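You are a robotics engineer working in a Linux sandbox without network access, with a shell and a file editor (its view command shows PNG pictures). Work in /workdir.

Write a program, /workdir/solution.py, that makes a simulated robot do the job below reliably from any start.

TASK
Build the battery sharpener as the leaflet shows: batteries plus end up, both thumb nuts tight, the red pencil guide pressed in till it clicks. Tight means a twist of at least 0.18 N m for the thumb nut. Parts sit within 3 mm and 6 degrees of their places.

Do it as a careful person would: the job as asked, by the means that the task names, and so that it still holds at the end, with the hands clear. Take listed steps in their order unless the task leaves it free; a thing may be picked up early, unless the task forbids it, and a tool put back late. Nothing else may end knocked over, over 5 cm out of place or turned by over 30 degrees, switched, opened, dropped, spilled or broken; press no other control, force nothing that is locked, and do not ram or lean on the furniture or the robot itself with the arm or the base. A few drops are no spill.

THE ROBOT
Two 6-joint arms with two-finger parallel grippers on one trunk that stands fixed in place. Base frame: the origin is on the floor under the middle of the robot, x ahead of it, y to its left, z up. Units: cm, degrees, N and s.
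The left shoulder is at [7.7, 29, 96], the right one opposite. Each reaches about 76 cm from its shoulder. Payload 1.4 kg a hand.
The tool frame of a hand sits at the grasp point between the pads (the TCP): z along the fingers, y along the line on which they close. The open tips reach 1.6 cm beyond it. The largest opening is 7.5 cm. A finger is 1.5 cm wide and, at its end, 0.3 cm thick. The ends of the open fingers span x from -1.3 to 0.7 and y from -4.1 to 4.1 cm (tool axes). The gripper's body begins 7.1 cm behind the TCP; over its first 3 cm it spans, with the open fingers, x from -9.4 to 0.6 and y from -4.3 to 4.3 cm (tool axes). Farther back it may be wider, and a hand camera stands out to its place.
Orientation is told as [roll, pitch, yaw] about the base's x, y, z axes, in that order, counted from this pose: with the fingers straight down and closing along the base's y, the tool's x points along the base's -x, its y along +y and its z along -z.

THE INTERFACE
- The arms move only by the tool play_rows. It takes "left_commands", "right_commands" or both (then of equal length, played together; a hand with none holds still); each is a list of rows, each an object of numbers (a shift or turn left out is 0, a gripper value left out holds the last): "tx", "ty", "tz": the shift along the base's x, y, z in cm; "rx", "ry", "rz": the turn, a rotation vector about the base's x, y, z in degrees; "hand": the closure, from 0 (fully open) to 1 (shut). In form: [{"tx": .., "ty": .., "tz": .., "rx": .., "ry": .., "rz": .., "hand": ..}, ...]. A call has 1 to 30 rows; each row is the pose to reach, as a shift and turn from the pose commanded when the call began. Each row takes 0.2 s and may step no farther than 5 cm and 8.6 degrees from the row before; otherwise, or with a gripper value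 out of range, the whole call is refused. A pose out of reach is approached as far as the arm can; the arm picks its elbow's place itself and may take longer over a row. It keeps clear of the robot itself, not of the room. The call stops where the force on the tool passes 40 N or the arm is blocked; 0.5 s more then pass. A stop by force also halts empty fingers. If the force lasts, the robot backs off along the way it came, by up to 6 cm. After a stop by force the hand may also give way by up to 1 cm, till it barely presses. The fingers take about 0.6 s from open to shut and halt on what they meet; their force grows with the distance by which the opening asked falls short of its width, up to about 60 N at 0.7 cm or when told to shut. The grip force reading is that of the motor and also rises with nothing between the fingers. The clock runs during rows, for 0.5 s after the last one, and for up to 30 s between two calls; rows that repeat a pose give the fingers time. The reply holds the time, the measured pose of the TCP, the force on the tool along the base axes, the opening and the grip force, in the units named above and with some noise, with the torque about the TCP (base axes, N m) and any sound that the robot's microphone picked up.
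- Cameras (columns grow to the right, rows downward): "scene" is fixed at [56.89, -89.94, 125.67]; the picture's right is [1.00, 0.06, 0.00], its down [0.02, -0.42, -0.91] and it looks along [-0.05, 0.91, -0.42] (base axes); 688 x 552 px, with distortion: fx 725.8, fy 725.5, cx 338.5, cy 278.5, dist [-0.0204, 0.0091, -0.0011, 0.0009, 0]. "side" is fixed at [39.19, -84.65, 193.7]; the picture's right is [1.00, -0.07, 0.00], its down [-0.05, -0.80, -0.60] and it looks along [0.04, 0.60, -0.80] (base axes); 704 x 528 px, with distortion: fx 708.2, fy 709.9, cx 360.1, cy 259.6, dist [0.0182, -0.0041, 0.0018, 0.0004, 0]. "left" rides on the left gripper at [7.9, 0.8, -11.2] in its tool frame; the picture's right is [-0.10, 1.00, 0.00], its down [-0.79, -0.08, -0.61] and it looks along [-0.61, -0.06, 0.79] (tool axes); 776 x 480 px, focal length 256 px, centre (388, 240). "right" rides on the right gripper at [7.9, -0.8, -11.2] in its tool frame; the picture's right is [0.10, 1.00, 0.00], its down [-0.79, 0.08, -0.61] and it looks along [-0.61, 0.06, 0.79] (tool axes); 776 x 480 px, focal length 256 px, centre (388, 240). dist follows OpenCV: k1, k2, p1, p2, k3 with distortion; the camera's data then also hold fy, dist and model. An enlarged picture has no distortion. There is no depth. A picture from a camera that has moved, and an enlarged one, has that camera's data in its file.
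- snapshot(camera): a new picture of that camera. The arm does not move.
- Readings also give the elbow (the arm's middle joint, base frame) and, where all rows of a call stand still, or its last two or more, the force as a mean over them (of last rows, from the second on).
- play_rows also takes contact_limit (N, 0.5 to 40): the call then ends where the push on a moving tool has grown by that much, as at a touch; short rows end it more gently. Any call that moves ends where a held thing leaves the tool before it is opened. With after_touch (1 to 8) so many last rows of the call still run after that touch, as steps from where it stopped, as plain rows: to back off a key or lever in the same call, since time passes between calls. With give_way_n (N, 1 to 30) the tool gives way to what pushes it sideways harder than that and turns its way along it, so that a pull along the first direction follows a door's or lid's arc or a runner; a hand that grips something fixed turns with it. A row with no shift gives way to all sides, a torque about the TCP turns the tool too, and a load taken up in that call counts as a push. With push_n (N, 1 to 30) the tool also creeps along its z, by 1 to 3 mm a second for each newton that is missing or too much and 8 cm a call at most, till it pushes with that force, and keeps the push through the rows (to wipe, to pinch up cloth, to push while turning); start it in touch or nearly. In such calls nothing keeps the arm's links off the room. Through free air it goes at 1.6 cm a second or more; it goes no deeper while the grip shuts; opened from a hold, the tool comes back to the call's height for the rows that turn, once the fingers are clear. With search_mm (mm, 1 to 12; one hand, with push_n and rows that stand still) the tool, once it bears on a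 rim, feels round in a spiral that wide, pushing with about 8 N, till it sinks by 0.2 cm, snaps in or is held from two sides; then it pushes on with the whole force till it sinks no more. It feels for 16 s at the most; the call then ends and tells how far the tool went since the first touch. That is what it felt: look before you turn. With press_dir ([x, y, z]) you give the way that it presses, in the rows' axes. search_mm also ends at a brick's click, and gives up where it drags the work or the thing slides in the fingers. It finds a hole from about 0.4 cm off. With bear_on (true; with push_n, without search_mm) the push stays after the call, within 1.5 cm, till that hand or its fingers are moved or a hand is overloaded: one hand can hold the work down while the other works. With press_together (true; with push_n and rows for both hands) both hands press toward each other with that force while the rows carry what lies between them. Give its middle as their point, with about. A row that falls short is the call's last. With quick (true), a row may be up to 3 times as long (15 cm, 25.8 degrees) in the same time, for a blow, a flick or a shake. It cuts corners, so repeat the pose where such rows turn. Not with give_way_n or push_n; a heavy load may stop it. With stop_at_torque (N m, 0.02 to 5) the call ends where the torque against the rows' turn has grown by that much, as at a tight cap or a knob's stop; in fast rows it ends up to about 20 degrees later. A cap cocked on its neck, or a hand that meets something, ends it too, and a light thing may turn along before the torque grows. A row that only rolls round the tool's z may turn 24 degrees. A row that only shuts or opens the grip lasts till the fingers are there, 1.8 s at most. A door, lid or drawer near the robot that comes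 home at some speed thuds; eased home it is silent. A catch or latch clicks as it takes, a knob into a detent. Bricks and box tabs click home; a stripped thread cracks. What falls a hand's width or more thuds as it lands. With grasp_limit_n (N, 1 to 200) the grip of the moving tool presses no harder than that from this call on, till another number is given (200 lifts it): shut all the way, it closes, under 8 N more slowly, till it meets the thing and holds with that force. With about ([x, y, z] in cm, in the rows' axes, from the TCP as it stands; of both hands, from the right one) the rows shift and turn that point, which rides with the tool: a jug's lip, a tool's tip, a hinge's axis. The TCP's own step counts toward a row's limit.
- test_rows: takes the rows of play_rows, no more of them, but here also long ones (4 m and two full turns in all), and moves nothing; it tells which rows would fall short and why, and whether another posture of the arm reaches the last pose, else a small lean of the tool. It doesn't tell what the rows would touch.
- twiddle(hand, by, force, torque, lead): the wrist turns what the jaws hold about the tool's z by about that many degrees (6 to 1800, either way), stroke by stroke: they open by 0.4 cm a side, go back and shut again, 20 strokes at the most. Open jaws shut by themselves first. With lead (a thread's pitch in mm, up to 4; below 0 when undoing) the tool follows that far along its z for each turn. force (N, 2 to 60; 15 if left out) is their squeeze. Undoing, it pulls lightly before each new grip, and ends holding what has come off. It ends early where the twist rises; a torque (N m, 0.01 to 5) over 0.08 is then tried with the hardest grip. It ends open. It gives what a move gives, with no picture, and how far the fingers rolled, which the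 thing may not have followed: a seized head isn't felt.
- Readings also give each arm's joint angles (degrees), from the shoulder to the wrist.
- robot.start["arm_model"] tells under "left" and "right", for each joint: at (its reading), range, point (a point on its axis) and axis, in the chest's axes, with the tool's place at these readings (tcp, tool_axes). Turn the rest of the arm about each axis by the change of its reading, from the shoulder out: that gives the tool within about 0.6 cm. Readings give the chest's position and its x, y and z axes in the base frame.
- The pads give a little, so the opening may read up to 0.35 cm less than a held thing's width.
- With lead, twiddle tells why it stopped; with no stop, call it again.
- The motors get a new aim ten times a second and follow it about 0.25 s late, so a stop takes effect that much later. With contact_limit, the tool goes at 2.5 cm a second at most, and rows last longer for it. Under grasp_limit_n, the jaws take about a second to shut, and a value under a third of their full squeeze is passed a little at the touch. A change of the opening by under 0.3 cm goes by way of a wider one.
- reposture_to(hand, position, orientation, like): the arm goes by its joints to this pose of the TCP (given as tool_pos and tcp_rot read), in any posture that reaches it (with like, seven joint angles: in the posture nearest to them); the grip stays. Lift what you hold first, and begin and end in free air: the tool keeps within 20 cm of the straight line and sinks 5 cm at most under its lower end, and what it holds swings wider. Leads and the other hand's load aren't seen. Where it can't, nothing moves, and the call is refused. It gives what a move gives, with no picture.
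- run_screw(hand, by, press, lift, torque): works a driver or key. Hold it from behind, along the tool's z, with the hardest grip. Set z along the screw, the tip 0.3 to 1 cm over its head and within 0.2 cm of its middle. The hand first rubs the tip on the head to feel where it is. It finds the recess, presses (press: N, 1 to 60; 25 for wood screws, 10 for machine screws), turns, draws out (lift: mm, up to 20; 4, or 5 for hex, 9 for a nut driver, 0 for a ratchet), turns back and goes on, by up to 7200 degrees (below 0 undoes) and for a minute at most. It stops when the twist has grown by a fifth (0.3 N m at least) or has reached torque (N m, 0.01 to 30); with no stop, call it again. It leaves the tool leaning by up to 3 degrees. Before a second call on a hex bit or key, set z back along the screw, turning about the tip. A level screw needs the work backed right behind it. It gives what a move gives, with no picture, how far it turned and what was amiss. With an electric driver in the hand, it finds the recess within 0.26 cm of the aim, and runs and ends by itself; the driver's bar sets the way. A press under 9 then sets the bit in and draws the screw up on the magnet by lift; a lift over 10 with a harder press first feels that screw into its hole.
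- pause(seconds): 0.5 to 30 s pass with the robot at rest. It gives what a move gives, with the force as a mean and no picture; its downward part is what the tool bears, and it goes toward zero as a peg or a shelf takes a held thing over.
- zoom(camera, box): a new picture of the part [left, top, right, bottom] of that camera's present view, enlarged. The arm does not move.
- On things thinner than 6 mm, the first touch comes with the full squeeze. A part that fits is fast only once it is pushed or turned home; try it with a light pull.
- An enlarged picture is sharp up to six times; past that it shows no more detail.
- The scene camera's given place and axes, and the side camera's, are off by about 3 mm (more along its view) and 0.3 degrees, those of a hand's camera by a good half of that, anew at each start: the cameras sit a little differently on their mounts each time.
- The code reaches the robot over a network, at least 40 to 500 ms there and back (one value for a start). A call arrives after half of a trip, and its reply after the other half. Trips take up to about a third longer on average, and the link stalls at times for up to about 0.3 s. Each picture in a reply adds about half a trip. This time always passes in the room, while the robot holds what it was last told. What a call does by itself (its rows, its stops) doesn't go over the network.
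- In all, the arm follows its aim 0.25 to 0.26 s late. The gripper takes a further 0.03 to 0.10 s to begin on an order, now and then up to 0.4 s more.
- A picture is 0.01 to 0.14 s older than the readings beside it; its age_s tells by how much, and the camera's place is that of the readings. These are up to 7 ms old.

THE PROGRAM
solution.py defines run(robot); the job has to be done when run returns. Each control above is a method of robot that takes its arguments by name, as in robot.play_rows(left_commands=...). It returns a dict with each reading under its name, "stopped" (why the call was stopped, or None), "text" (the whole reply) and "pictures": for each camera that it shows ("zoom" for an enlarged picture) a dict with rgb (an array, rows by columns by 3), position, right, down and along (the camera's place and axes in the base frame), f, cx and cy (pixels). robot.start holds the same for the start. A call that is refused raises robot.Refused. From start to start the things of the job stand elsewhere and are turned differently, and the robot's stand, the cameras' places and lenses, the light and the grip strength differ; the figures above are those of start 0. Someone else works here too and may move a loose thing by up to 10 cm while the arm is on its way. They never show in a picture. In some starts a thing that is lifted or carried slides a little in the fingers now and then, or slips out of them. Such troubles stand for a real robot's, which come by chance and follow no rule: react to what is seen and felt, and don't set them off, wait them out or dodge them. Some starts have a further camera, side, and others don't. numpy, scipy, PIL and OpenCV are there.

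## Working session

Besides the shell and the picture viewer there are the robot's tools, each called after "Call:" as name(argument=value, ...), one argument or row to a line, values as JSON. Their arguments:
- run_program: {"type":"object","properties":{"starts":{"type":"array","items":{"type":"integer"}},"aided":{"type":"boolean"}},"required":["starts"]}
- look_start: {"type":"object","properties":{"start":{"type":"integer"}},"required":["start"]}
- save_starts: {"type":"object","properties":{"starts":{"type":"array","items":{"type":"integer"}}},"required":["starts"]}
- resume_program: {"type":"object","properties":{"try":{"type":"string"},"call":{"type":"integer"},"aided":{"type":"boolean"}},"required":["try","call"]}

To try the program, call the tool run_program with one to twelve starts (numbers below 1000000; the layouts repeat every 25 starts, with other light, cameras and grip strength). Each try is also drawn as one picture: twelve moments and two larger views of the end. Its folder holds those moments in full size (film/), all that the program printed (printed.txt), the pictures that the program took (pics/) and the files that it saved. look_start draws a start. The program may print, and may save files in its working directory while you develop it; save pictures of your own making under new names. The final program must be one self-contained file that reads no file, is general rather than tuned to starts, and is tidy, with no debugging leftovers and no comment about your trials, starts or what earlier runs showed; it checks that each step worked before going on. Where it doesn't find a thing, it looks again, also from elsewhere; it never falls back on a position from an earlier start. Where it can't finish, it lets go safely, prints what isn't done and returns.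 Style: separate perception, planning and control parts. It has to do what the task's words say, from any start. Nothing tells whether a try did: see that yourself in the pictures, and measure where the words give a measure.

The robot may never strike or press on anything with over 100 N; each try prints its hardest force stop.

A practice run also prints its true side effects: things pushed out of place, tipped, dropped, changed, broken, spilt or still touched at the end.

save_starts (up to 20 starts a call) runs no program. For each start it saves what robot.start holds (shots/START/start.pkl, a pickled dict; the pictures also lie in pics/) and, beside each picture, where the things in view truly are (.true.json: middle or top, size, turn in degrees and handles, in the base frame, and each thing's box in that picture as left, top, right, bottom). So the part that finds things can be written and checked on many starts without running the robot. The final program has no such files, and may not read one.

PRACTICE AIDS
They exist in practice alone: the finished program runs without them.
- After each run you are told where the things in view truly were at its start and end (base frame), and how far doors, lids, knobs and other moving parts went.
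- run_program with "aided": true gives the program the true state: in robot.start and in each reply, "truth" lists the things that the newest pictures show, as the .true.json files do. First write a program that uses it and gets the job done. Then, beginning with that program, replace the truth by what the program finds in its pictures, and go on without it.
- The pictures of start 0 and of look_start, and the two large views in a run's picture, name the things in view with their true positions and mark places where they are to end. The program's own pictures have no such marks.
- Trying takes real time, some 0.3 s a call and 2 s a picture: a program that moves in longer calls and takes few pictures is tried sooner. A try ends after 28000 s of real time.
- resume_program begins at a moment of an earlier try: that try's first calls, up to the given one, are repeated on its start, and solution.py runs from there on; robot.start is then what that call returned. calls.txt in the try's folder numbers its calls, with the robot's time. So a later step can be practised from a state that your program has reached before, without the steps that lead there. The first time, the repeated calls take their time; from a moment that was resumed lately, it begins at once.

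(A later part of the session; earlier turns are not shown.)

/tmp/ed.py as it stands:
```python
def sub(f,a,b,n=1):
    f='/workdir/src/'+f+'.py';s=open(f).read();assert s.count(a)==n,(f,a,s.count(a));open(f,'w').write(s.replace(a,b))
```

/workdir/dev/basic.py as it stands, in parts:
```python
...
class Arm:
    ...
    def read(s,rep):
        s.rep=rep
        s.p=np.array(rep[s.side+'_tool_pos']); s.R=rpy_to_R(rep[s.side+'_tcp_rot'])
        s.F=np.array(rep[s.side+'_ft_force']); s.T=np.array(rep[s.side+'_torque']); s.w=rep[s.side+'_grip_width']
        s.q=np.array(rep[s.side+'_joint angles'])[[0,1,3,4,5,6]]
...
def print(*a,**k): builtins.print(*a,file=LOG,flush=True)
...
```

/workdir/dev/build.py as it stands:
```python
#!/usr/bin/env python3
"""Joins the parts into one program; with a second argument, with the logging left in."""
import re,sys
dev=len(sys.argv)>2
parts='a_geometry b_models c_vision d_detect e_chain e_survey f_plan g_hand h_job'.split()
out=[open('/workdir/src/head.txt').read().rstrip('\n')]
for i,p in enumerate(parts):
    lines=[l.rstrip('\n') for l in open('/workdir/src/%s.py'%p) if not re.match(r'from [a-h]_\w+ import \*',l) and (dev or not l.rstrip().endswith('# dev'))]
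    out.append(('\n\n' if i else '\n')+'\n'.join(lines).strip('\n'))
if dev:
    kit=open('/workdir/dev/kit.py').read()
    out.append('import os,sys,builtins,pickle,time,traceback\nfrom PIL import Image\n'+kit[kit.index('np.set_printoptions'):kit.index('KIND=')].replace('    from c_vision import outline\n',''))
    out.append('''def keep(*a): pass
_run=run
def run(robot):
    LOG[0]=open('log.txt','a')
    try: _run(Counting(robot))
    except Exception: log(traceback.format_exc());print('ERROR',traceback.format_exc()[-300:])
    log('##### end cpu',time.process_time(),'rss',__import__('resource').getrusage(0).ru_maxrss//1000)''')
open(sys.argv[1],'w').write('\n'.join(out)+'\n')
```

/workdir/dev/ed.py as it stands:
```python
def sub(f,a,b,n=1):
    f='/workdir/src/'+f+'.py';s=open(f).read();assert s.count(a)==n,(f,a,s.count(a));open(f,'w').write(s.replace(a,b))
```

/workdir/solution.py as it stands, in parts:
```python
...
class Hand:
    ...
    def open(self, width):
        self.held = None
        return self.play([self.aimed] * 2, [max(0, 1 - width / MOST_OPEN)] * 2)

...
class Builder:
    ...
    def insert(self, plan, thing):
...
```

```bash
cd /workdir; sed -n 1090,1104p runs/031_start118/log.txt | cut -c1-220; for s in 105 110 113 116; do grep -B9 "CLICK" runs/031_start$s/log.txt | cut -c1-170; echo; done; sed -n 1,200p src/g_hand.py
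```

```text
[3011 c936] centre 0.80 [-0.03  0.31 -0.11] 358
[3013 c937]    . l 5 to [39.67 16.59 90.61] err [-0.03  0.   -0.15] 0.4deg F [-1. -0.  2.] T [ 0.02  0.04 -0.02] w 0.00 {'contact_limit': 20}  
[3014 c938] centre 0.79 [ 0.01  0.05 -0.07] 359
[3015 c939]    . l 4 to [39.58 16.59 89.74] err [-0.05 -0.08 -0.1 ] 0.5deg F [ 0. -0.  1.] T [-0.01  0.03  0.01] w 0.00 {'contact_limit': 20}  
[3017 c940]    . l 5 to [39.58 16.59 89.24] err [-0.05  0.   -0.08] 0.5deg F [ 0. -0.  1.] T [ 0.    0.04 -0.02] w 0.00   
[3022 c941]    . l 5 to [39.58 16.59 88.74] err [ 0.08 -0.1   0.1 ] 0.7deg F [ 1. -1.  6.] T [0.03 0.03 0.02] w 0.00   HEARD snap
[3028 c942]    . l 5 to [39.58 16.59 88.24] err [ 0.08 -0.08  0.48] 0.7deg F [ 3. -1. 16.] T [0.12 0.1  0.01] w 0.00   
[3032 c943]    . l 5 to [39.58 16.59 87.74] err [ 0.05 -0.06  0.82] 0.9deg F [ 0. -0. 24.] T [ 0.16  0.07 -0.01] w 0.00   
[3038 c944]    . l 5 to [39.58 16.59 87.24] err [-0.16 -0.04  1.07] 0.7deg F [-1.  0. 28.] T [0.12 0.03 0.02] w 0.00   
[3043 c945]    . l 5 to [39.58 16.59 86.74] err [-0.18  0.04  1.26] 0.7deg F [-2.  1. 31.] T [ 0.11 -0.02  0.  ] w 0.00   
[3048 c946]    . l 5 to [39.58 16.59 86.24] err [ 0.06 -0.02  2.42] 1.6deg F [-3.  1. 15.] T [ 0.11  0.03 -0.01] w 0.00  stopped in row 4 (left hand): the force on the tool passed its limit at 44 N (the readings are from
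[3050 c947]    . l 2 to [39.64 16.57 91.15] err [-0.3   0.04 -0.95] 1.2deg F [-0. -0. -2.] T [-0.03 -0.06 -0.01] w 0.00   
[3050 c947] CLICK 1
[3053 c949] AFTER pencil guide 0.85 0.78 179 [-0.01  0.01  0.09] 360
[3054 c950]    . l 2 to [39.64 16.57 91.15] err [-0.22  0.03 -0.81] 1.1deg F [-0.  0. -1.] T [-0.01 -0.02 -0.01] w 1.00   
[2903 c940] centre 0.82 [ 0.05  0.07 -0.09] 377
[2904 c941]    . l 6 to [44.8   4.26 90.12] err [0.16 0.28 0.08] 0.5deg F [ 4. -3.  1.] T [0.02 0.08 0.04] w 0.03 {'contact_limit': 20}  
[2905 c942] centre 0.79 [-0.12 -0.21 -0.06] 378
[2906 c943]    . l 4 to [44.64  4.11 89.28] err [ 0.12  0.34 -0.05] 0.4deg F [-3.  1. -1.] T [-0.01  0.   -0.03] w 0.03 {'contact_limit': 20}  
[2910 c944]    . l 5 to [44.64  4.11 88.78] err [0.1  0.4  0.21] 0.4deg F [-2.  1.  2.] T [ 0.05  0.03 -0.01] w 0.03   HEARD snap
[2915 c945]    . l 5 to [44.64  4.11 88.28] err [0.04 0.38 0.64] 0.4deg F [ 4. -2. 11.] T [ 0.04  0.06 -0.02] w 0.03   
[2922 c946]    . l 5 to [44.64  4.11 87.78] err [0.04 0.39 1.05] 0.5deg F [ 3. -1. 14.] T [ 0.04  0.06 -0.02] w 0.03   
[2927 c947]    . l 5 to [44.64  4.11 87.28] err [0.03 0.37 1.43] 0.7deg F [-3.  3. 19.] T [ 0.01  0.   -0.01] w 0.03   
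[2929 c948]    . l 3 to [44.67  4.48 91.21] err [0.21 0.12 0.25] 0.5deg F [-3.  2. -2.] T [-0.02 -0.06  0.01] w 0.03   
[2929 c948] CLICK 1

[2617 c861] centre 0.81 [ 0.03 -0.03 -0.1 ] 363
[2618 c862]    . r 4 to [42.16 -9.42 89.74] err [ 0.   -0.09 -0.16] 0.2deg F [0. 0. 1.] T [ 0.01  0.   -0.02] w 0.00 {'contact_limit': 20}  
[2620 c863]    . r 5 to [42.16 -9.42 89.24] err [ 0.   -0.04 -0.16] 0.1deg F [2. 2. 2.] T [-0.01  0.02 -0.05] w 0.00   
[2627 c864]    . r 5 to [42.16 -9.42 88.74] err [ 0.03 -0.04  0.15] 0.3deg F [6. 2. 9.] T [ 0.   -0.01  0.01] w 0.00   HEARD snap
[2631 c865]    . r 5 to [42.16 -9.42 88.24] err [ 0.03 -0.06  0.55] 0.6deg F [ 1.  0. 13.] T [ 0.08 -0.06 -0.01] w 0.00   
[2635 c866]    . r 5 to [42.16 -9.42 87.74] err [-0.01 -0.04  0.93] 0.9deg F [ 3.  1. 20.] T [ 0.08 -0.08  0.  ] w 0.00   
[2638 c867]    . r 5 to [42.16 -9.42 87.24] err [-0.13 -0.16  1.2 ] 0.6deg F [ 0. -0. 25.] T [ 0.08 -0.15  0.02] w 0.00   
[2642 c868]    . r 5 to [42.16 -9.42 86.74] err [-0.15 -0.24  1.31] 0.4deg F [-0. -0. 29.] T [ 0.08 -0.22  0.01] w 0.00   
[2645 c869]    . r 3 to [42.   -9.66 90.55] err [-0.07 -0.02 -0.37] 0.2deg F [-0. -1. -1.] T [ 0.    0.   -0.01] w 0.00   
[2645 c869] CLICK 1

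[3219 c924] centre 0.78 [ 0.05 -0.03  0.04] 366
[3220 c925]    . r 3 to [45.69 -3.58 89.85] err [-0.1   0.02 -0.22] 0.5deg F [ 2.  2. -0.] T [0.   0.03 0.01] w 0.00 {'contact_limit': 20}  
[3222 c926]    . r 5 to [45.69 -3.58 89.35] err [-0.07 -0.01 -0.07] 0.5deg F [2. 2. 1.] T [ 0.03  0.02 -0.01] w 0.00   
[3226 c927]    . r 5 to [45.69 -3.58 88.85] err [0.14 0.09 0.04] 0.8deg F [4. 3. 4.] T [-0.01  0.03 -0.04] w 0.00   HEARD snap
[3229 c928]    . r 5 to [45.69 -3.58 88.35] err [0.11 0.13 0.4 ] 0.9deg F [-1. -0.  9.] T [ 0.09 -0.04  0.03] w 0.00   
[3234 c929]    . r 5 to [45.69 -3.58 87.85] err [0.13 0.07 0.78] 1.0deg F [ 1.  1. 17.] T [ 0.11 -0.01 -0.01] w 0.00   
[3238 c930]    . r 5 to [45.69 -3.58 87.35] err [0.14 0.05 1.18] 1.1deg F [-1.  0. 20.] T [ 0.08  0.05 -0.03] w 0.00   
[3242 c931]    . r 5 to [45.69 -3.58 86.85] err [0.07 0.02 1.52] 1.2deg F [-3. -2. 25.] T [0.1  0.01 0.  ] w 0.00   
[3245 c932]    . r 3 to [45.76 -3.56 90.87] err [ 0.02 -0.01 -0.14] 0.2deg F [9. 6. 2.] T [-0.07 -0.01  0.01] w 0.00   
[3245 c932] CLICK 1

[2871 c923] centre 0.81 [-0.   -0.02 -0.01] 352
[2871 c924]    . l 3 to [44.69  7.39 89.36] err [0.08 0.14 0.37] 0.8deg F [-0.  0.  2.] T [ 0.04  0.   -0.03] w 0.00 {'contact_limit': 20}  
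[2872 c925]    . l 5 to [44.69  7.39 88.86] err [0.1  0.16 0.41] 0.8deg F [ 1. -0.  1.] T [-0.01 -0.03  0.02] w 0.00   
[2875 c926]    . l 5 to [44.69  7.39 88.35] err [ 0.31 -0.02  0.51] 0.9deg F [ 0. -0.  3.] T [ 0.02  0.03 -0.03] w 0.00   
[2880 c927]    . l 5 to [44.69  7.39 87.85] err [0.31 0.12 0.82] 1.0deg F [ 3. -2. 12.] T [0.05 0.   0.01] w 0.00   HEARD snap
[2884 c928]    . l 5 to [44.69  7.39 87.35] err [0.29 0.13 1.23] 1.0deg F [-1. -0. 17.] T [ 0.02 -0.08  0.02] w 0.00   
[2888 c929]    . l 5 to [44.69  7.39 86.85] err [0.25 0.08 1.62] 1.2deg F [-2.  0. 22.] T [ 0.04 -0.04  0.  ] w 0.00   
[2893 c930]    . l 5 to [44.69  7.39 86.35] err [0.14 0.13 1.9 ] 1.0deg F [-3.  2. 26.] T [ 0.01 -0.02  0.02] w 0.00   
[2896 c931]    . l 3 to [44.83  7.52 90.75] err [0.08 0.22 0.06] 0.1deg F [-1.  0. -3.] T [-0.01 -0.04  0.08] w 0.00   
[2896 c931] CLICK 1

from f_plan import *
# ======================================================================================
# Control: one hand with its camera
# ======================================================================================

GENTLE = 20  # N; joint friction alone reads up to about 15


class Setback(Exception):
    """A move didn't work out; the suspect, if any, may not be where it was thought to be."""

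    def __init__(self, reason, suspect=None):
        super().__init__(reason)
        self.suspect = suspect


class Hand:
    """Poses given to and told by a hand are true ones; read and aim are in the robot's own reckoning."""

    def __init__(self, robot, side, world):
        self.robot, self.side, self.world, self.chain = robot, side, world, Chain(robot.start, side)
        self.clicks, self.bad_poses = 0, []
        self.note(robot.start)
        self.aim, self.closure, self.held, self.hang = self.read, 0.0, None, 0.0
        self.lens = robot.start["pictures"][side]
        self.mount = self.told_mount = self.read.inverse() @ camera_pose(self.lens)

    def note(self, reply):
        side = self.side
        turned = Rotation.from_euler("xyz", reply[f"{side}_tcp_rot"], degrees=True).as_matrix()
        self.read = Pose(reply[f"{side}_tool_pos"], turned @ FINGERS_DOWN)
        self.force = np.array(reply.get(f"{side}_mean force", reply[f"{side}_ft_force"]))
        self.torque, self.opening = np.array(reply[f"{side}_torque"]), reply[f"{side}_grip_width"]
        self.stopped, self.heard = reply.get("stopped"), str(reply.get("heard") or "")
        self.clicks += "snap" in self.heard or "click" in self.heard

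    @property
    def pose(self):
        return self.chain.true_pose(self.read)

    @property
    def aimed(self):
        return self.chain.true_pose(self.aim)

    @property
    def pressing(self):
        """How far the hand is kept above where it would hang free; a cm is some 10 N."""
        return max(0.0, self.pose.p[2] - self.aimed.p[2] - self.hang)

    @property
    def slipped(self):
        return self.held is not None and self.opening < 0.5 * grip_width(self.held.kind, self.held.pose.inverse())

    def play(self, poses, closures=None, **options):
        """Goes through the poses, a row for each; tells whether it got to the end."""
        readings = [self.chain.reading_for(pose) for pose in poses]
        closures = [self.closure] * len(poses) if closures is None else closures
        for first in range(0, len(readings), 30):
            rows = []
            for reading, closure in zip(readings[first:first + 30], closures[first:]):
                twist = self.aim.twist_to(reading)
                rows.append(dict(zip(("tx", "ty", "tz", "rx", "ry", "rz", "hand"),
                                     map(float, (*twist[:3], *np.degrees(twist[3:]), closure)))))
            try:
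                self.note(self.robot.play_rows(**{f"{self.side}_commands": rows}, **options))
            except self.robot.Refused as refusal:
                raise Setback(f"a move was refused ({refusal})") from refusal
            self.closure = rows[-1]["hand"]
            self.aim = self.aim_after([self.aim, *readings[first:first + 30]])
            trace(self, poses[first + len(rows) - 1], len(rows), options)  # dev
            if self.slipped:
                raise Setback(f"the {self.held.kind} slipped out of the hand")
            if self.stopped:
                return False
        return True

    def aim_after(self, readings):
        """The pose that stays commanded after a call that was to pass through these readings."""
        if not self.stopped:
            return readings[-1]
        if "line" not in self.stopped:
            return self.read
        passed = [a.moved(a.twist_to(b) * share) for a, b in zip(readings, readings[1:]) for share in np.linspace(0, 1, 9)]
        return min(passed, key=lambda pose: np.linalg.norm(pose.twist_to(self.read) * (1, 1, 1, 5, 5, 5)))

    def line(self, start, goal, step):
        twist = start.twist_to(goal)
        count = 1 + int(max(np.linalg.norm(twist[:3]) / step, np.degrees(np.linalg.norm(twist[3:])) / min(6, 4 * step)))
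        return [start.moved(twist * (i + 1) / count) for i in range(count)]

    def move(self, goal, step=1.5, rest=0, **options):
        return self.play(self.line(self.aimed, goal, step) + [goal] * rest, **options)

    def settle(self, goal):
        """Comes to the goal in a dwindling spiral, which leaves friction and play evenly spread."""
        spiral = [goal.shifted(radius * direction(120 * i)) for i, radius in enumerate(np.linspace(0.35, 0.04, 9))]
        self.play(self.line(self.aimed, spiral[0], 1.0) + spiral[1:] + [goal] * 2)
        self.hang = self.pose.p[2] - self.aimed.p[2]

    def swing(self, pivot, degrees, sink=0.0, step=7.0, **options):
        """Turns the tool about the upright line through the pivot."""
        twist = np.r_[0, 0, -sink, 0, 0, np.radians(degrees)]
        arc = [self.aimed.moved(twist * share, pivot) for share in np.linspace(0, 1, 2 + int(abs(degrees) / step))[1:]]
        return self.play(arc + arc[-1:] * 2, **options)

    def reach(self, goal, **options):
        """Moves slowly to the goal, and makes up for the way that it falls short."""
        if self.move(goal, step=0.5, rest=1, **options) and np.linalg.norm(goal.p - self.pose.p) > 0.12:
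            self.move(self.aimed.shifted(0.8 * (goal.p - self.pose.p)), rest=1, **options)

    def sink(self, start, depth, rows, sway=0.17, rock=0.0, pivot=None, lead=(), **options):
        """Goes down from start, swaying in ever new directions and rocking by so many degrees about the pivot."""
        poses = list(lead)
        for row in range(1, rows + 1):
            fade = min(1, (rows - row) / 3)
            shift = sway * fade * np.sin(1.2 * row) * direction(23 * row) - UP * depth * min(1, row / (rows - 3))
            poses.append(start.moved(np.r_[shift, UP * np.radians(rock) * fade * np.sin(0.7 * row)], pivot))
        return self.play(poses, **options)

    def follow(self, route):
        poses = []
        for first, last in zip(route, route[1:]):
            gap = stance_gap(first, last)
            if gap > 0.01:
                count = 1 + int(max(gap / 2.2, (abs(last - first)[[0, 3, 4, 5]]).sum() / 7))
                poses += [pose_of(self.chain, stance) for stance in np.linspace(first, last, count + 1)[1:]]
                poses.append(poses[-1])
        return self.play(poses)

    def travel(self, goal, thing=None):
        """Goes to the goal clear of everything, with the thing that it holds."""
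        room = Room.of(self.world, self.world.group(thing) if thing else ())
        route = plan_route(self.chain, room, Load.of(self.opening, self.held), self.aimed, goal)
        if route is None:
            self.bad_poses.append(goal)
            raise Setback("there is no clear way")
        if not self.follow(route):
            raise Setback(f"the arm stopped on its way ({self.stopped})")
        if not thing and np.linalg.norm(self.aim.twist_to(self.read) * (1, 1, 1, 20, 20, 20)) > 0.5:
            self.aim = self.read
            self.move(goal)

    def park(self):
        """Goes high up to its own side; where it finds no clear way, it first rises straight."""
        goal = tool_pose((29, 1.3 * self.chain.foot[1], self.world.table + 31), -0.5 * self.chain.foot[1], 20)
        for tries_left in range(4, -1, -1):
            try:
                return self.travel(goal) if np.linalg.norm(self.pose.p - goal.p) > 2 else None
            except Setback:
                if not tries_left:
                    raise
                self.move(self.pose.shifted(3 * UP - 0.5 * direction(heading(self.pose.p - self.chain.foot))), contact_limit=GENTLE)

    def open(self, width):
        self.held = None
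        return self.play([self.aimed] * 2, [max(0, 1 - width / MOST_OPEN)] * 2)

    def let_go(self, rise):
        self.open(self.opening + 1.12)
        self.move(self.aimed.lifted(rise), step=0.8)

    def shut(self, force):
        return self.play([self.aimed] * 3, [1.0] * 3, grasp_limit_n=force)

    def spans(self, thing):
        """Whether the shut fingers stand as far apart as they do on this thing."""
        return abs(self.opening + 0.15 - grip_width(thing.kind, thing.pose.inverse() @ self.pose)) < 0.4

    def view_from(self, tool):
        """The camera's geometry with the tool at this pose."""
        return View.of(self.lens, tool @ self.mount)

    def screens(self):
        return [piece.at(self.pose, 0.08) for piece in finger_pieces(self.opening) + PALM[:2]]

    def look(self, points=None):
        """A picture, enlarged round the points if any are given."""
        if points is None:
            picture = self.robot.snapshot(camera=self.side)["pictures"][self.side]
        else:
            box = zoom_box(self.view_from(self.pose), points)
            picture = self.robot.zoom(camera=self.side, box=box)["pictures"]["zoom"]
        self.read = camera_pose(picture) @ self.told_mount.inverse()
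        return View.of(picture, self.pose @ self.mount, self.screens())

    def find_mount(self):
        """Measures how the camera sits on the gripper, if the fingers are plain to see."""
        view = self.look(self.pose(list(itertools.product((-2.5, 1), (-5, 5), (-1, 2.2)))))
        mount, quality = fit_mount(View(view.rgb, view.focal, view.centre, self.told_mount), self.opening)
        log("mount", self.side, quality, self.told_mount.twist_to(mount) * [1, 1, 1, 57, 57, 57])  # dev
        if quality > 0.7:
            self.mount = mount


def zoom_box(view, points):
    """The part of a view, of its own proportions, that holds the points."""
    pixels = np.clip(view.project(points)[0], 0, view.size)
    low, high = pixels.min(0), pixels.max(0)
    size = view.size * np.clip(1.08 * ((high - low) / view.size).max(), 1 / 6, 1)
    corner = np.clip((low + high - size) / 2, 0, view.size - size)
```

```bash
cd /workdir/dev; python3 - <<'E'
from ed import sub
sub('h_job','hand.pressing < (1.4 if hand.clicks > clicks else most)','hand.pressing < (1.0 if hand.clicks > clicks else most)')
E
cd /workdir; python3 dev/build.py /workdir/solution.py; wc solution.py; grep -nE "log\(|show\(|trace\(|keep\(|SCORES|MISS|# dev|open\(['\"]|pickle|print\(|import " solution.py; python3 -m pyflakes solution.py 2>&1 | head; python3 - <<'E'
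import ast,builtins,sys
sys.path.insert(0,'/workdir')
import solution
src=open('/workdir/solution.py').read();t=ast.parse(src)
# undefined names / unused top-level definitions
import symtable
def walk(st):
    for s in st.get_symbols():
        if s.is_global() and s.is_referenced() and not hasattr(solution,s.get_name()) and not hasattr(builtins,s.get_name()): print('UNDEFINED',s.get_name(),st.get_name())
    for c in st.get_children(): walk(c)
walk(symtable.symtable(src,'s','exec'))
import re
for n in ast.walk(t):
    if isinstance(n,(ast.FunctionDef,ast.ClassDef)) and len(re.findall(r'\b'+n.name+r'\b',src))==1 and not n.name.startswith('__'): print('unused',n.name)
for n in t.body:
    if isinstance(n,ast.Assign):
        for x in ast.walk(n.targets[0]):
            if isinstance(x,ast.Name) and len(re.findall(r'\b'+x.id+r'\b',src))==1: print('unused const',x.id)
print(max(len(l) for l in src.splitlines()))
E
grep -n '"side"\|side' solution.py | grep -v "self.side\|outside\|inside\|beside" | head -20; grep -n "#" solution.py | grep -iE "start|trial|run|try|tried|earlier" ; cp -r src /tmp/src_032
```

```text
  2685  16431 139535 solution.py
8:import contextlib
9:import copy
10:import functools
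11:import itertools
12:from collections import Counter, namedtuple
14:import cv2
15:import numpy as np
16:from scipy.spatial import ConvexHull
17:from scipy.spatial.transform import Rotation
661:# Mean and spread of log(red / green), log(blue / green) and log brightness, each less the table's.
692:    red, green, blue = np.log(cv2.GaussianBlur(view.rgb.astype(np.float32), (0, 0), 0.7) + 6).transpose(2, 0, 1)
2685:    print(f"Stopped, as {reason}. Not done: {'; '.join(undone)}." if undone else "The sharpener is built.")
python3.13: No module named pyflakes
UNDEFINED xy top
UNDEFINED top top
UNDEFINED edge top
UNDEFINED x top
UNDEFINED y top
UNDEFINED rod top
UNDEFINED well top
UNDEFINED step top
UNDEFINED sign top
UNDEFINED a top
UNDEFINED b top
UNDEFINED z top
138
459:        aside = np.arccos(min(1.0, edge.radius / np.linalg.norm(toward)))
460:        left, right = ring_points(edge.radius, np.arctan2(toward[1], toward[0]) + np.array([aside, -aside]), 0)
916:    def __init__(self, start, side):
917:        model = start["arm_model"][side]
1635:    """A transfer that stands a fallen thing up or, failing that, lays it on its side where that is easy; or None."""
1644:        on_side = [rest for rest in rests_of(kind) if rest.lean < 170][-1]
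1647:            grasps = fallen_grasps(world, hands, thing, spot @ on_side, [(0, -30), (180, 50)])
1651:        relay = cheapest_placing(world, thing, picks, handy[:40], round(on_side.lean), 5 * (lean > 170))
1830:    def __init__(self, robot, side, world):
1835:        self.lens = robot.start["pictures"][side]
1840:        turned = Rotation.from_euler("xyz", reply[f"{side}_tcp_rot"], degrees=True).as_matrix()
1841:        self.read = Pose(reply[f"{side}_tool_pos"], turned @ FINGERS_DOWN)
1842:        self.force = np.array(reply.get(f"{side}_mean force", reply[f"{side}_ft_force"]))
1843:        self.torque, self.opening = np.array(reply[f"{side}_torque"]), reply[f"{side}_grip_width"]
1953:        """Goes high up to its own side; where it finds no clear way, it first rises straight."""
2019:        self.cameras = {name: View.of(picture) for name, picture in robot.start["pictures"].items() if name in ("scene", "side")}
2180:        self.hands = [Hand(robot, side, self.world) for side in ("left", "right")]
22:# Geometry (cm; degrees where a name says yaw or tilt, else radians)
```

Call:
run_program(
  starts=[207,202,209,212,219],
)

```text
start 207: the program ran to its end; ended at 2116 s after 1022 calls; force stops 0; side effects: none; picture: runs/032_start207/film.png
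truly, at the start (base frame, cm): sharpener base middle [60.7, 4.8, 80.0], turned -103.0 degrees; drive gear middle [39.9, 15.2, 75.7], turned -129.0 degrees; idler gear middle [50.8, 20.3, 74.8], turned -119.0 degrees; spacer middle [45.4, 6.8, 75.0], turned -74.0 degrees; spacer middle [50.9, 26.4, 75.0], turned -71.0 degrees; spacer middle [52.1, 34.1, 75.0], turned -80.0 degrees; gear deck middle [65.6, 27.8, 74.9], turned -104.0 degrees; motor middle [48.0, 43.0, 77.8], turned -53.0 degrees; cutter head middle [51.4, -10.9, 77.0], turned -113.0 degrees; shavings cup middle [41.2, -22.7, 76.7], turned -116.0 degrees; ring gear middle [40.6, -32.9, 74.7], turned -87.0 degrees; battery middle [49.4, -5.1, 76.5], turned -57.0 degrees; battery middle [52.8, -23.4, 76.5], turned -60.0 degrees; sharpener hood middle [64.6, -29.2, 79.4], turned -82.0 degrees; thumb nut middle [48.1, -17.9, 74.7], turned -102.0 degrees; thumb nut middle [53.5, -28.6, 74.7], turned -105.0 degrees
truly, at the end (base frame, cm): sharpener base middle [45.7, 7.9, 80.0], turned -90.0 degrees; gear deck middle [45.7, 10.5, 78.5], turned -90.0 degrees; cutter head middle [45.7, 12.3, 81.4], turned -83.0 degrees; ring gear middle [45.7, 12.3, 83.5], turned -27.0 degrees; sharpener hood middle [45.7, 7.9, 81.0], turned -90.0 degrees; thumb nut middle [42.1, 5.6, 85.6], turned -101.0 degrees; thumb nut middle [49.3, 5.5, 85.6], turned -94.0 degrees; pencil guide middle [45.7, 12.3, 86.5], turned -102.0 degrees; motor rest middle [48.0, 43.0, 75.4], turned -53.0 degrees; door lever middle [23.9, 82.2, 102.1], turned to -0.0 degrees (shut 0.0, open 40.0)
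truly, parts that move: door lever turns from 0 (shut) to 40 (open) degrees: -0 at the start, -0 to -0 on the way, -0 at the end
The sharpener is built.

start 202: the program ran to its end; ended at 2000 s after 896 calls; force stops 0; side effects: none; picture: runs/032_start202/film.png
truly, at the start (base frame, cm): sharpener base middle [53.8, 12.4, 80.0], turned -79.0 degrees; drive gear middle [37.9, 23.6, 75.7], turned -88.0 degrees; idler gear middle [39.8, 47.2, 74.8], turned -98.0 degrees; spacer middle [63.0, 29.7, 75.0], turned -77.0 degrees; spacer middle [40.8, 29.5, 75.0], turned -92.0 degrees; spacer middle [47.0, 37.0, 75.0], turned -109.0 degrees; gear deck middle [60.5, 41.6, 74.9], turned -87.0 degrees; motor middle [54.7, 53.5, 77.8], turned -82.0 degrees; cutter head middle [38.4, 11.8, 77.0], turned -69.0 degrees; shavings cup middle [51.1, -3.0, 76.7], turned -94.0 degrees; ring gear middle [37.3, -5.7, 74.7], turned -110.0 degrees; battery middle [43.4, 10.2, 76.5], turned -94.0 degrees; battery middle [50.2, -10.3, 76.5], turned -85.0 degrees; sharpener hood middle [62.3, -9.3, 79.4], turned -85.0 degrees; thumb nut middle [48.2, -15.4, 74.7], turned -105.0 degrees; thumb nut middle [53.0, -20.7, 74.7], turned -76.0 degrees
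truly, at the end (base frame, cm): sharpener base middle [52.1, 12.2, 80.0], turned -90.0 degrees; spacer middle [48.4, 9.8, 76.6], turned -97.0 degrees; spacer middle [55.6, 9.7, 76.6], turned -112.0 degrees; spacer middle [52.1, 20.3, 76.6], turned 170.0 degrees; gear deck middle [52.0, 14.7, 78.5], turned -90.0 degrees; motor middle [52.0, 10.6, 79.0], turned -110.0 degrees; cutter head middle [52.0, 16.5, 81.4], turned -60.0 degrees; shavings cup middle [52.1, 16.5, 80.7], turned -74.0 degrees; ring gear middle [52.1, 16.4, 83.5], turned -80.0 degrees; battery middle [54.2, 5.6, 78.1], turned -54.0 degrees; battery middle [49.8, 5.6, 78.1], turned -25.0 degrees; sharpener hood middle [52.1, 12.1, 81.0], turned -91.0 degrees; thumb nut middle [55.6, 9.7, 85.6], turned -98.0 degrees; thumb nut middle [48.4, 9.8, 85.6], turned -43.0 degrees; pencil guide middle [52.2, 16.5, 86.5], turned -147.0 degrees; motor rest middle [54.7, 53.5, 75.4], turned -82.0 degrees
The sharpener is built.

start 209: the program ran to its end; ended at 1942 s after 975 calls; force stops 0; side effects: none; picture: runs/032_start209/film.png
truly, at the start (base frame, cm): sharpener base middle [56.8, 1.9, 80.0], turned -90.0 degrees; drive gear middle [39.5, 11.0, 75.7], turned -117.0 degrees; idler gear middle [43.7, 21.4, 74.8], turned -128.0 degrees; spacer middle [48.6, 10.6, 75.0], turned -106.0 degrees; spacer middle [62.8, 20.5, 75.0], turned -57.0 degrees; spacer middle [67.4, 21.1, 75.0], turned -70.0 degrees; gear deck middle [64.0, 32.1, 74.9], turned -78.0 degrees; motor middle [51.6, 43.2, 77.8], turned -99.0 degrees; cutter head middle [50.9, -11.0, 77.0], turned -101.0 degrees; shavings cup middle [44.5, -20.5, 76.7], turned -119.0 degrees; ring gear middle [46.4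, -28.9, 74.7], turned -88.0 degrees; battery middle [57.7, -12.6, 76.5], turned -64.0 degrees; battery middle [52.8, -22.7, 76.5], turned -87.0 degrees; sharpener hood middle [65.0, -25.9, 79.4], turned -89.0 degrees; thumb nut middle [53.4, -30.2, 74.7], turned -115.0 degrees; thumb nut middle [53.2, -38.4, 74.7], turned -91.0 degrees
truly, at the end (base frame, cm): sharpener base middle [44.2, 5.8, 80.0], turned -90.0 degrees; spacer middle [44.2, 14.0, 76.6], turned -149.0 degrees; spacer middle [40.6, 3.4, 76.6], turned -120.0 degrees; gear deck middle [44.2, 8.4, 78.5], turned -90.0 degrees; motor middle [44.2, 4.3, 79.0], turned -140.0 degrees; cutter head middle [44.1, 10.2, 81.4], turned -71.0 degrees; shavings cup middle [44.0, 10.3, 80.7], turned -76.0 degrees; ring gear middle [44.0, 10.3, 83.5], turned -38.0 degrees; battery middle [42.0, -0.8, 78.1], turned 66.0 degrees; battery middle [46.4, -0.8, 78.1], turned -37.0 degrees; sharpener hood middle [44.2, 5.8, 81.0], turned -90.0 degrees; thumb nut middle [40.6, 3.4, 85.6], turned -91.0 degrees; thumb nut middle [47.8, 3.4, 85.6], turned -74.0 degrees; pencil guide middle [44.2, 10.2, 86.5], turned -114.0 degrees; motor rest middle [51.6, 43.3, 75.4], turned -99.0 degrees; door lever middle [23.9, 82.2, 102.1], turned to -0.0 degrees (shut 0.0, open 40.0)
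truly, parts that move: door lever turns from 0 (shut) to 40 (open) degrees: -0 at the start, -0 to -0 on the way, -0 at the end
The sharpener is built.

start 212: the program ran to its end; ended at 1841 s after 919 calls; force stops 0; side effects: none; picture: runs/032_start212/film.png
truly, at the start (base frame, cm): sharpener base middle [57.3, -5.0, 80.0], turned -89.0 degrees; drive gear middle [38.5, -2.0, 75.7], turned -93.0 degrees; idler gear middle [50.6, 20.5, 74.8], turned -85.0 degrees; spacer middle [46.7, 4.5, 75.0], turned -107.0 degrees; spacer middle [56.6, 12.5, 75.0], turned -56.0 degrees; spacer middle [47.4, 10.0, 75.0], turned -102.0 degrees; gear deck middle [64.8, 17.3, 74.9], turned -95.0 degrees; motor middle [63.7, 29.9, 77.8], turned -71.0 degrees; cutter head middle [48.8, -19.0, 77.0], turned -67.0 degrees; shavings cup middle [41.9, -22.7, 76.7], turned -104.0 degrees; ring gear middle [50.8, -46.5, 74.7], turned -106.0 degrees; battery middle [54.6, -19.9, 76.5], turned -86.0 degrees; battery middle [59.0, -33.8, 76.5], turned -113.0 degrees; sharpener hood middle [74.9, -31.3, 79.4], turned -113.0 degrees; thumb nut middle [59.7, -40.1, 74.7], turned -55.0 degrees; thumb nut middle [53.4, -35.4, 74.7], turned -96.0 degrees
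truly, at the end (base frame, cm): sharpener base middle [44.8, -3.4, 80.0], turned -90.0 degrees; drive gear middle [44.7, 1.0, 77.3], turned -62.0 degrees; idler gear middle [44.8, -2.9, 76.4], turned -128.0 degrees; spacer middle [44.7, 4.8, 76.6], turned -57.0 degrees; spacer middle [41.2, -5.8, 76.6], turned -87.0 degrees; spacer middle [48.4, -5.8, 76.6], turned -132.0 degrees; gear deck middle [44.7, -0.8, 78.5], turned -90.0 degrees; motor middle [44.7, -4.9, 79.0], turned -70.0 degrees; cutter head middle [44.7, 1.0, 81.4], turned -37.0 degrees; shavings cup middle [44.6, 0.8, 80.7], turned -64.0 degrees; ring gear middle [44.6, 0.9, 83.5], turned -46.0 degrees; battery middle [42.6, -10.0, 78.1], turned -126.0 degrees; battery middle [47.0, -10.0, 78.1], turned -53.0 degrees; sharpener hood middle [44.8, -3.5, 81.0], turned -90.0 degrees; thumb nut middle [41.2, -5.8, 85.6], turned -28.0 degrees; thumb nut middle [48.4, -5.8, 85.6], turned -78.0 degrees
The sharpener is built.

start 219: the program ran to its end; ended at 1765 s after 934 calls; force stops 0; side effects: none; picture: runs/032_start219/film.png
truly, at the start (base frame, cm): sharpener base middle [61.7, -0.5, 80.0], turned -120.0 degrees; drive gear middle [42.6, 19.3, 75.7], turned -66.0 degrees; idler gear middle [44.7, 27.4, 74.8], turned -96.0 degrees; spacer middle [54.5, 15.6, 75.0], turned -70.0 degrees; spacer middle [57.7, 27.3, 75.0], turned -77.0 degrees; spacer middle [58.1, 22.5, 75.0], turned -61.0 degrees; gear deck middle [66.0, 22.7, 74.9], turned -90.0 degrees; motor middle [62.3, 40.3, 77.8], turned -91.0 degrees; cutter head middle [48.5, -5.8, 77.0], turned -54.0 degrees; shavings cup middle [38.8, -24.7, 76.7], turned -95.0 degrees; ring gear middle [43.8, -33.2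, 74.7], turned -99.0 degrees; battery middle [48.6, -11.2, 76.5], turned -91.0 degrees; battery middle [55.9, -22.4, 76.5], turned -70.0 degrees; sharpener hood middle [64.9, -27.8, 79.4], turned -86.0 degrees; thumb nut middle [53.7, -30.6, 74.7], turned -109.0 degrees; thumb nut middle [53.6, -36.0, 74.7], turned -90.0 degrees
truly, at the end (base frame, cm): sharpener base middle [45.9, 7.0, 80.0], turned -92.0 degrees; drive gear middle [46.0, 11.4, 77.3], turned -108.0 degrees; idler gear middle [45.9, 7.5, 76.4], turned -148.0 degrees; spacer middle [46.2, 15.2, 76.6], turned -122.0 degrees; spacer middle [42.2, 4.7, 76.6], turned -129.0 degrees; spacer middle [49.4, 4.5, 76.6], turned -82.0 degrees; gear deck middle [46.0, 9.6, 78.5], turned -92.0 degrees; motor middle [45.9, 5.4, 79.0], turned -103.0 degrees; cutter head middle [46.0, 11.4, 81.4], turned -36.0 degrees; shavings cup middle [45.9, 11.3, 80.7], turned -55.0 degrees; ring gear middle [46.0, 11.3, 83.5], turned -51.0 degrees; battery middle [43.4, 0.4, 78.1], turned -12.0 degrees; battery middle [47.9, 0.3, 78.1], turned -11.0 degrees; sharpener hood middle [46.0, 7.0, 81.0], turned -93.0 degrees; thumb nut middle [49.4, 4.5, 85.6], turned -101.0 degrees; thumb nut middle [42.2, 4.7, 85.6], turned -65.0 degrees
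The sharpener is built.
```

View /workdir/runs/032_start212/film.png

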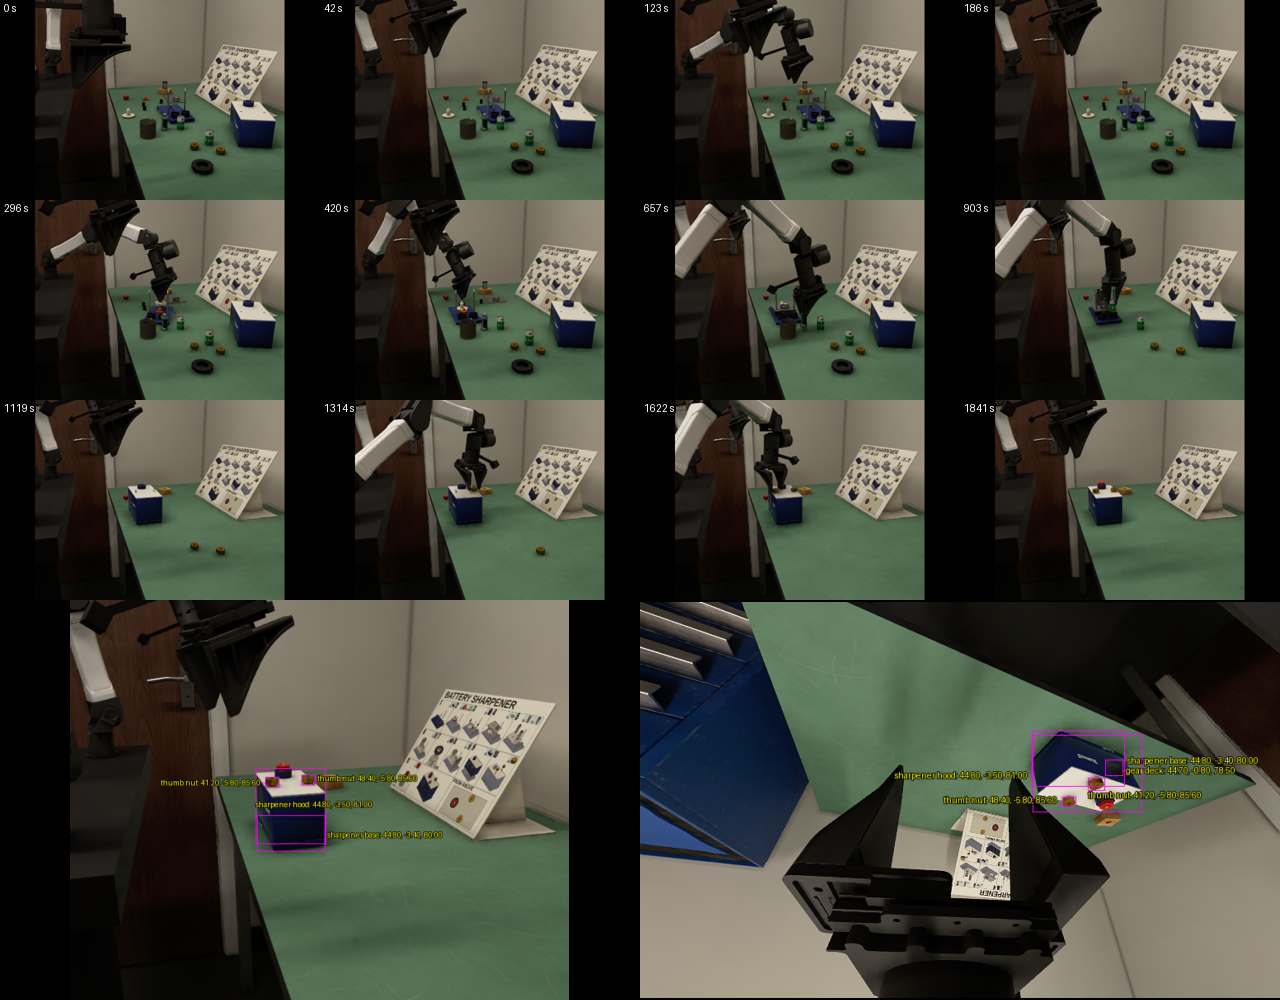

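```bash
cd /workdir; ls runs/032_start212 runs/032_start212/film; ls runs/032_start212/pics | tail -5; grep -h "AFTER shavings cup\|AFTER ring gear" runs/03[01]*/log.txt | cut -c1-120; cat dev/mont.py
```

```text
runs/032_start212:
calls.txt
film
film.png
pics
printed.txt
solution.py

runs/032_start212/film:
00_0s.png
01_42s.png
02_123s.png
03_186s.png
04_296s.png
05_420s.png
06_657s.png
07_903s.png
08_1119s.png
09_1314s.png
10_1622s.png
11_1841s.png
966_zoom.png
973_zoom.json
973_zoom.png
974_zoom.json
974_zoom.png
[1103 c385] AFTER shavings cup 0.75 0.74 260 [ 0.03 -0.01  0.02] 177
[1186 c418] AFTER ring gear 0.74 0.85 125 [ 0.05 -0.06  0.07] 196
[1411 c431] AFTER shavings cup 0.75 0.75 259 [-0.01 -0.05 -0.01] 186
[1549 c479] AFTER ring gear 0.78 0.82 123 [ 0.06 -0.01  0.07] 207
[1159 c395] AFTER shavings cup 0.75 0.73 259 [-0.03  0.05 -0.02] 177
[1266 c428] AFTER ring gear 0.76 0.86 122 [0.01 0.1  0.07] 196
[1104 c397] AFTER shavings cup 0.71 0.73 260 [-0.1  -0.07 -0.04] 172
[1185 c427] AFTER ring gear 0.74 0.85 127 [-0.03  0.01  0.08] 188
[1037 c368] AFTER shavings cup 0.67 0.72 260 [-0.16 -0.04  0.02] 167
[1150 c411] AFTER ring gear 0.72 0.85 127 [-0.17  0.03  0.11] 185
[1332 c453] AFTER shavings cup 0.77 0.78 259 [-0.03 -0.07 -0.  ] 195
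[1472 c503] AFTER ring gear 0.76 0.84 126 [-0.17  0.04  0.06] 216
[1339 c459] AFTER shavings cup 0.75 0.74 259 [ 0.03 -0.07  0.05] 191
[1437 c492] AFTER ring gear 0.73 0.84 122 [-0.07  0.05  0.05] 210
[1089 c370] AFTER shavings cup 0.71 0.74 260 [ 0.07 -0.13 -0.05] 170
[1214 c417] AFTER ring gear 0.70 0.85 125 [-0.   -0.19  0.01] 191
[1353 c446] AFTER shavings cup 0.72 0.73 260 [ 0.07 -0.11 -0.07] 197
[1435 c476] AFTER ring gear 0.74 0.85 127 [-0.06 -0.18  0.06] 213
[1633 c535] AFTER shavings cup 0.77 0.73 259 [-0.05 -0.08  0.08] 229
[1128 c384] AFTER shavings cup 0.77 0.77 258 [-0.13 -0.03  0.04] 177
[1203 c416] AFTER ring gear 0.79 0.86 120 [-0.12 -0.01  0.09] 196
[1460 c435] AFTER shavings cup 0.70 0.73 259 [ 0.09 -0.15 -0.02] 186
[1564 c471] AFTER ring gear 0.76 0.85 122 [ 0.03 -0.11  0.06] 207
[1087 c355] AFTER shavings cup 0.67 0.74 260 [-0.02 -0.09 -0.07] 163
[1159 c385] AFTER ring gear 0.67 0.84 127 [-0.1  -0.1  -0.06] 179
[1182 c377] AFTER shavings cup 0.67 0.74 259 [-0.06  0.1  -0.03] 174
[1269 c406] AFTER ring gear 0.66 0.82 127 [-0.12  0.05  0.06] 190
#!/usr/bin/env python3
import sys,glob
from PIL import Image,ImageDraw
# usage: mont.py out cols scale files...
out,cols,sc=sys.argv[1],int(sys.argv[2]),float(sys.argv[3])
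fs=sys.argv[4:]
ims=[Image.open(f).convert('RGB') for f in fs]
ims=[im.resize((int(im.width*sc),int(im.height*sc)),Image.LANCZOS) for im in ims]
w=max(i.width for i in ims);h=max(i.height for i in ims)
W=Image.new('RGB',(w*cols,h*((len(ims)+cols-1)//cols)))
for i,im in enumerate(ims):
    ImageDraw.Draw(im).text((3,3),fs[i].split('/')[-1][:-4],fill=(255,255,0))
    W.paste(im,((i%cols)*w,(i//cols)*h))
W.save(out)
```

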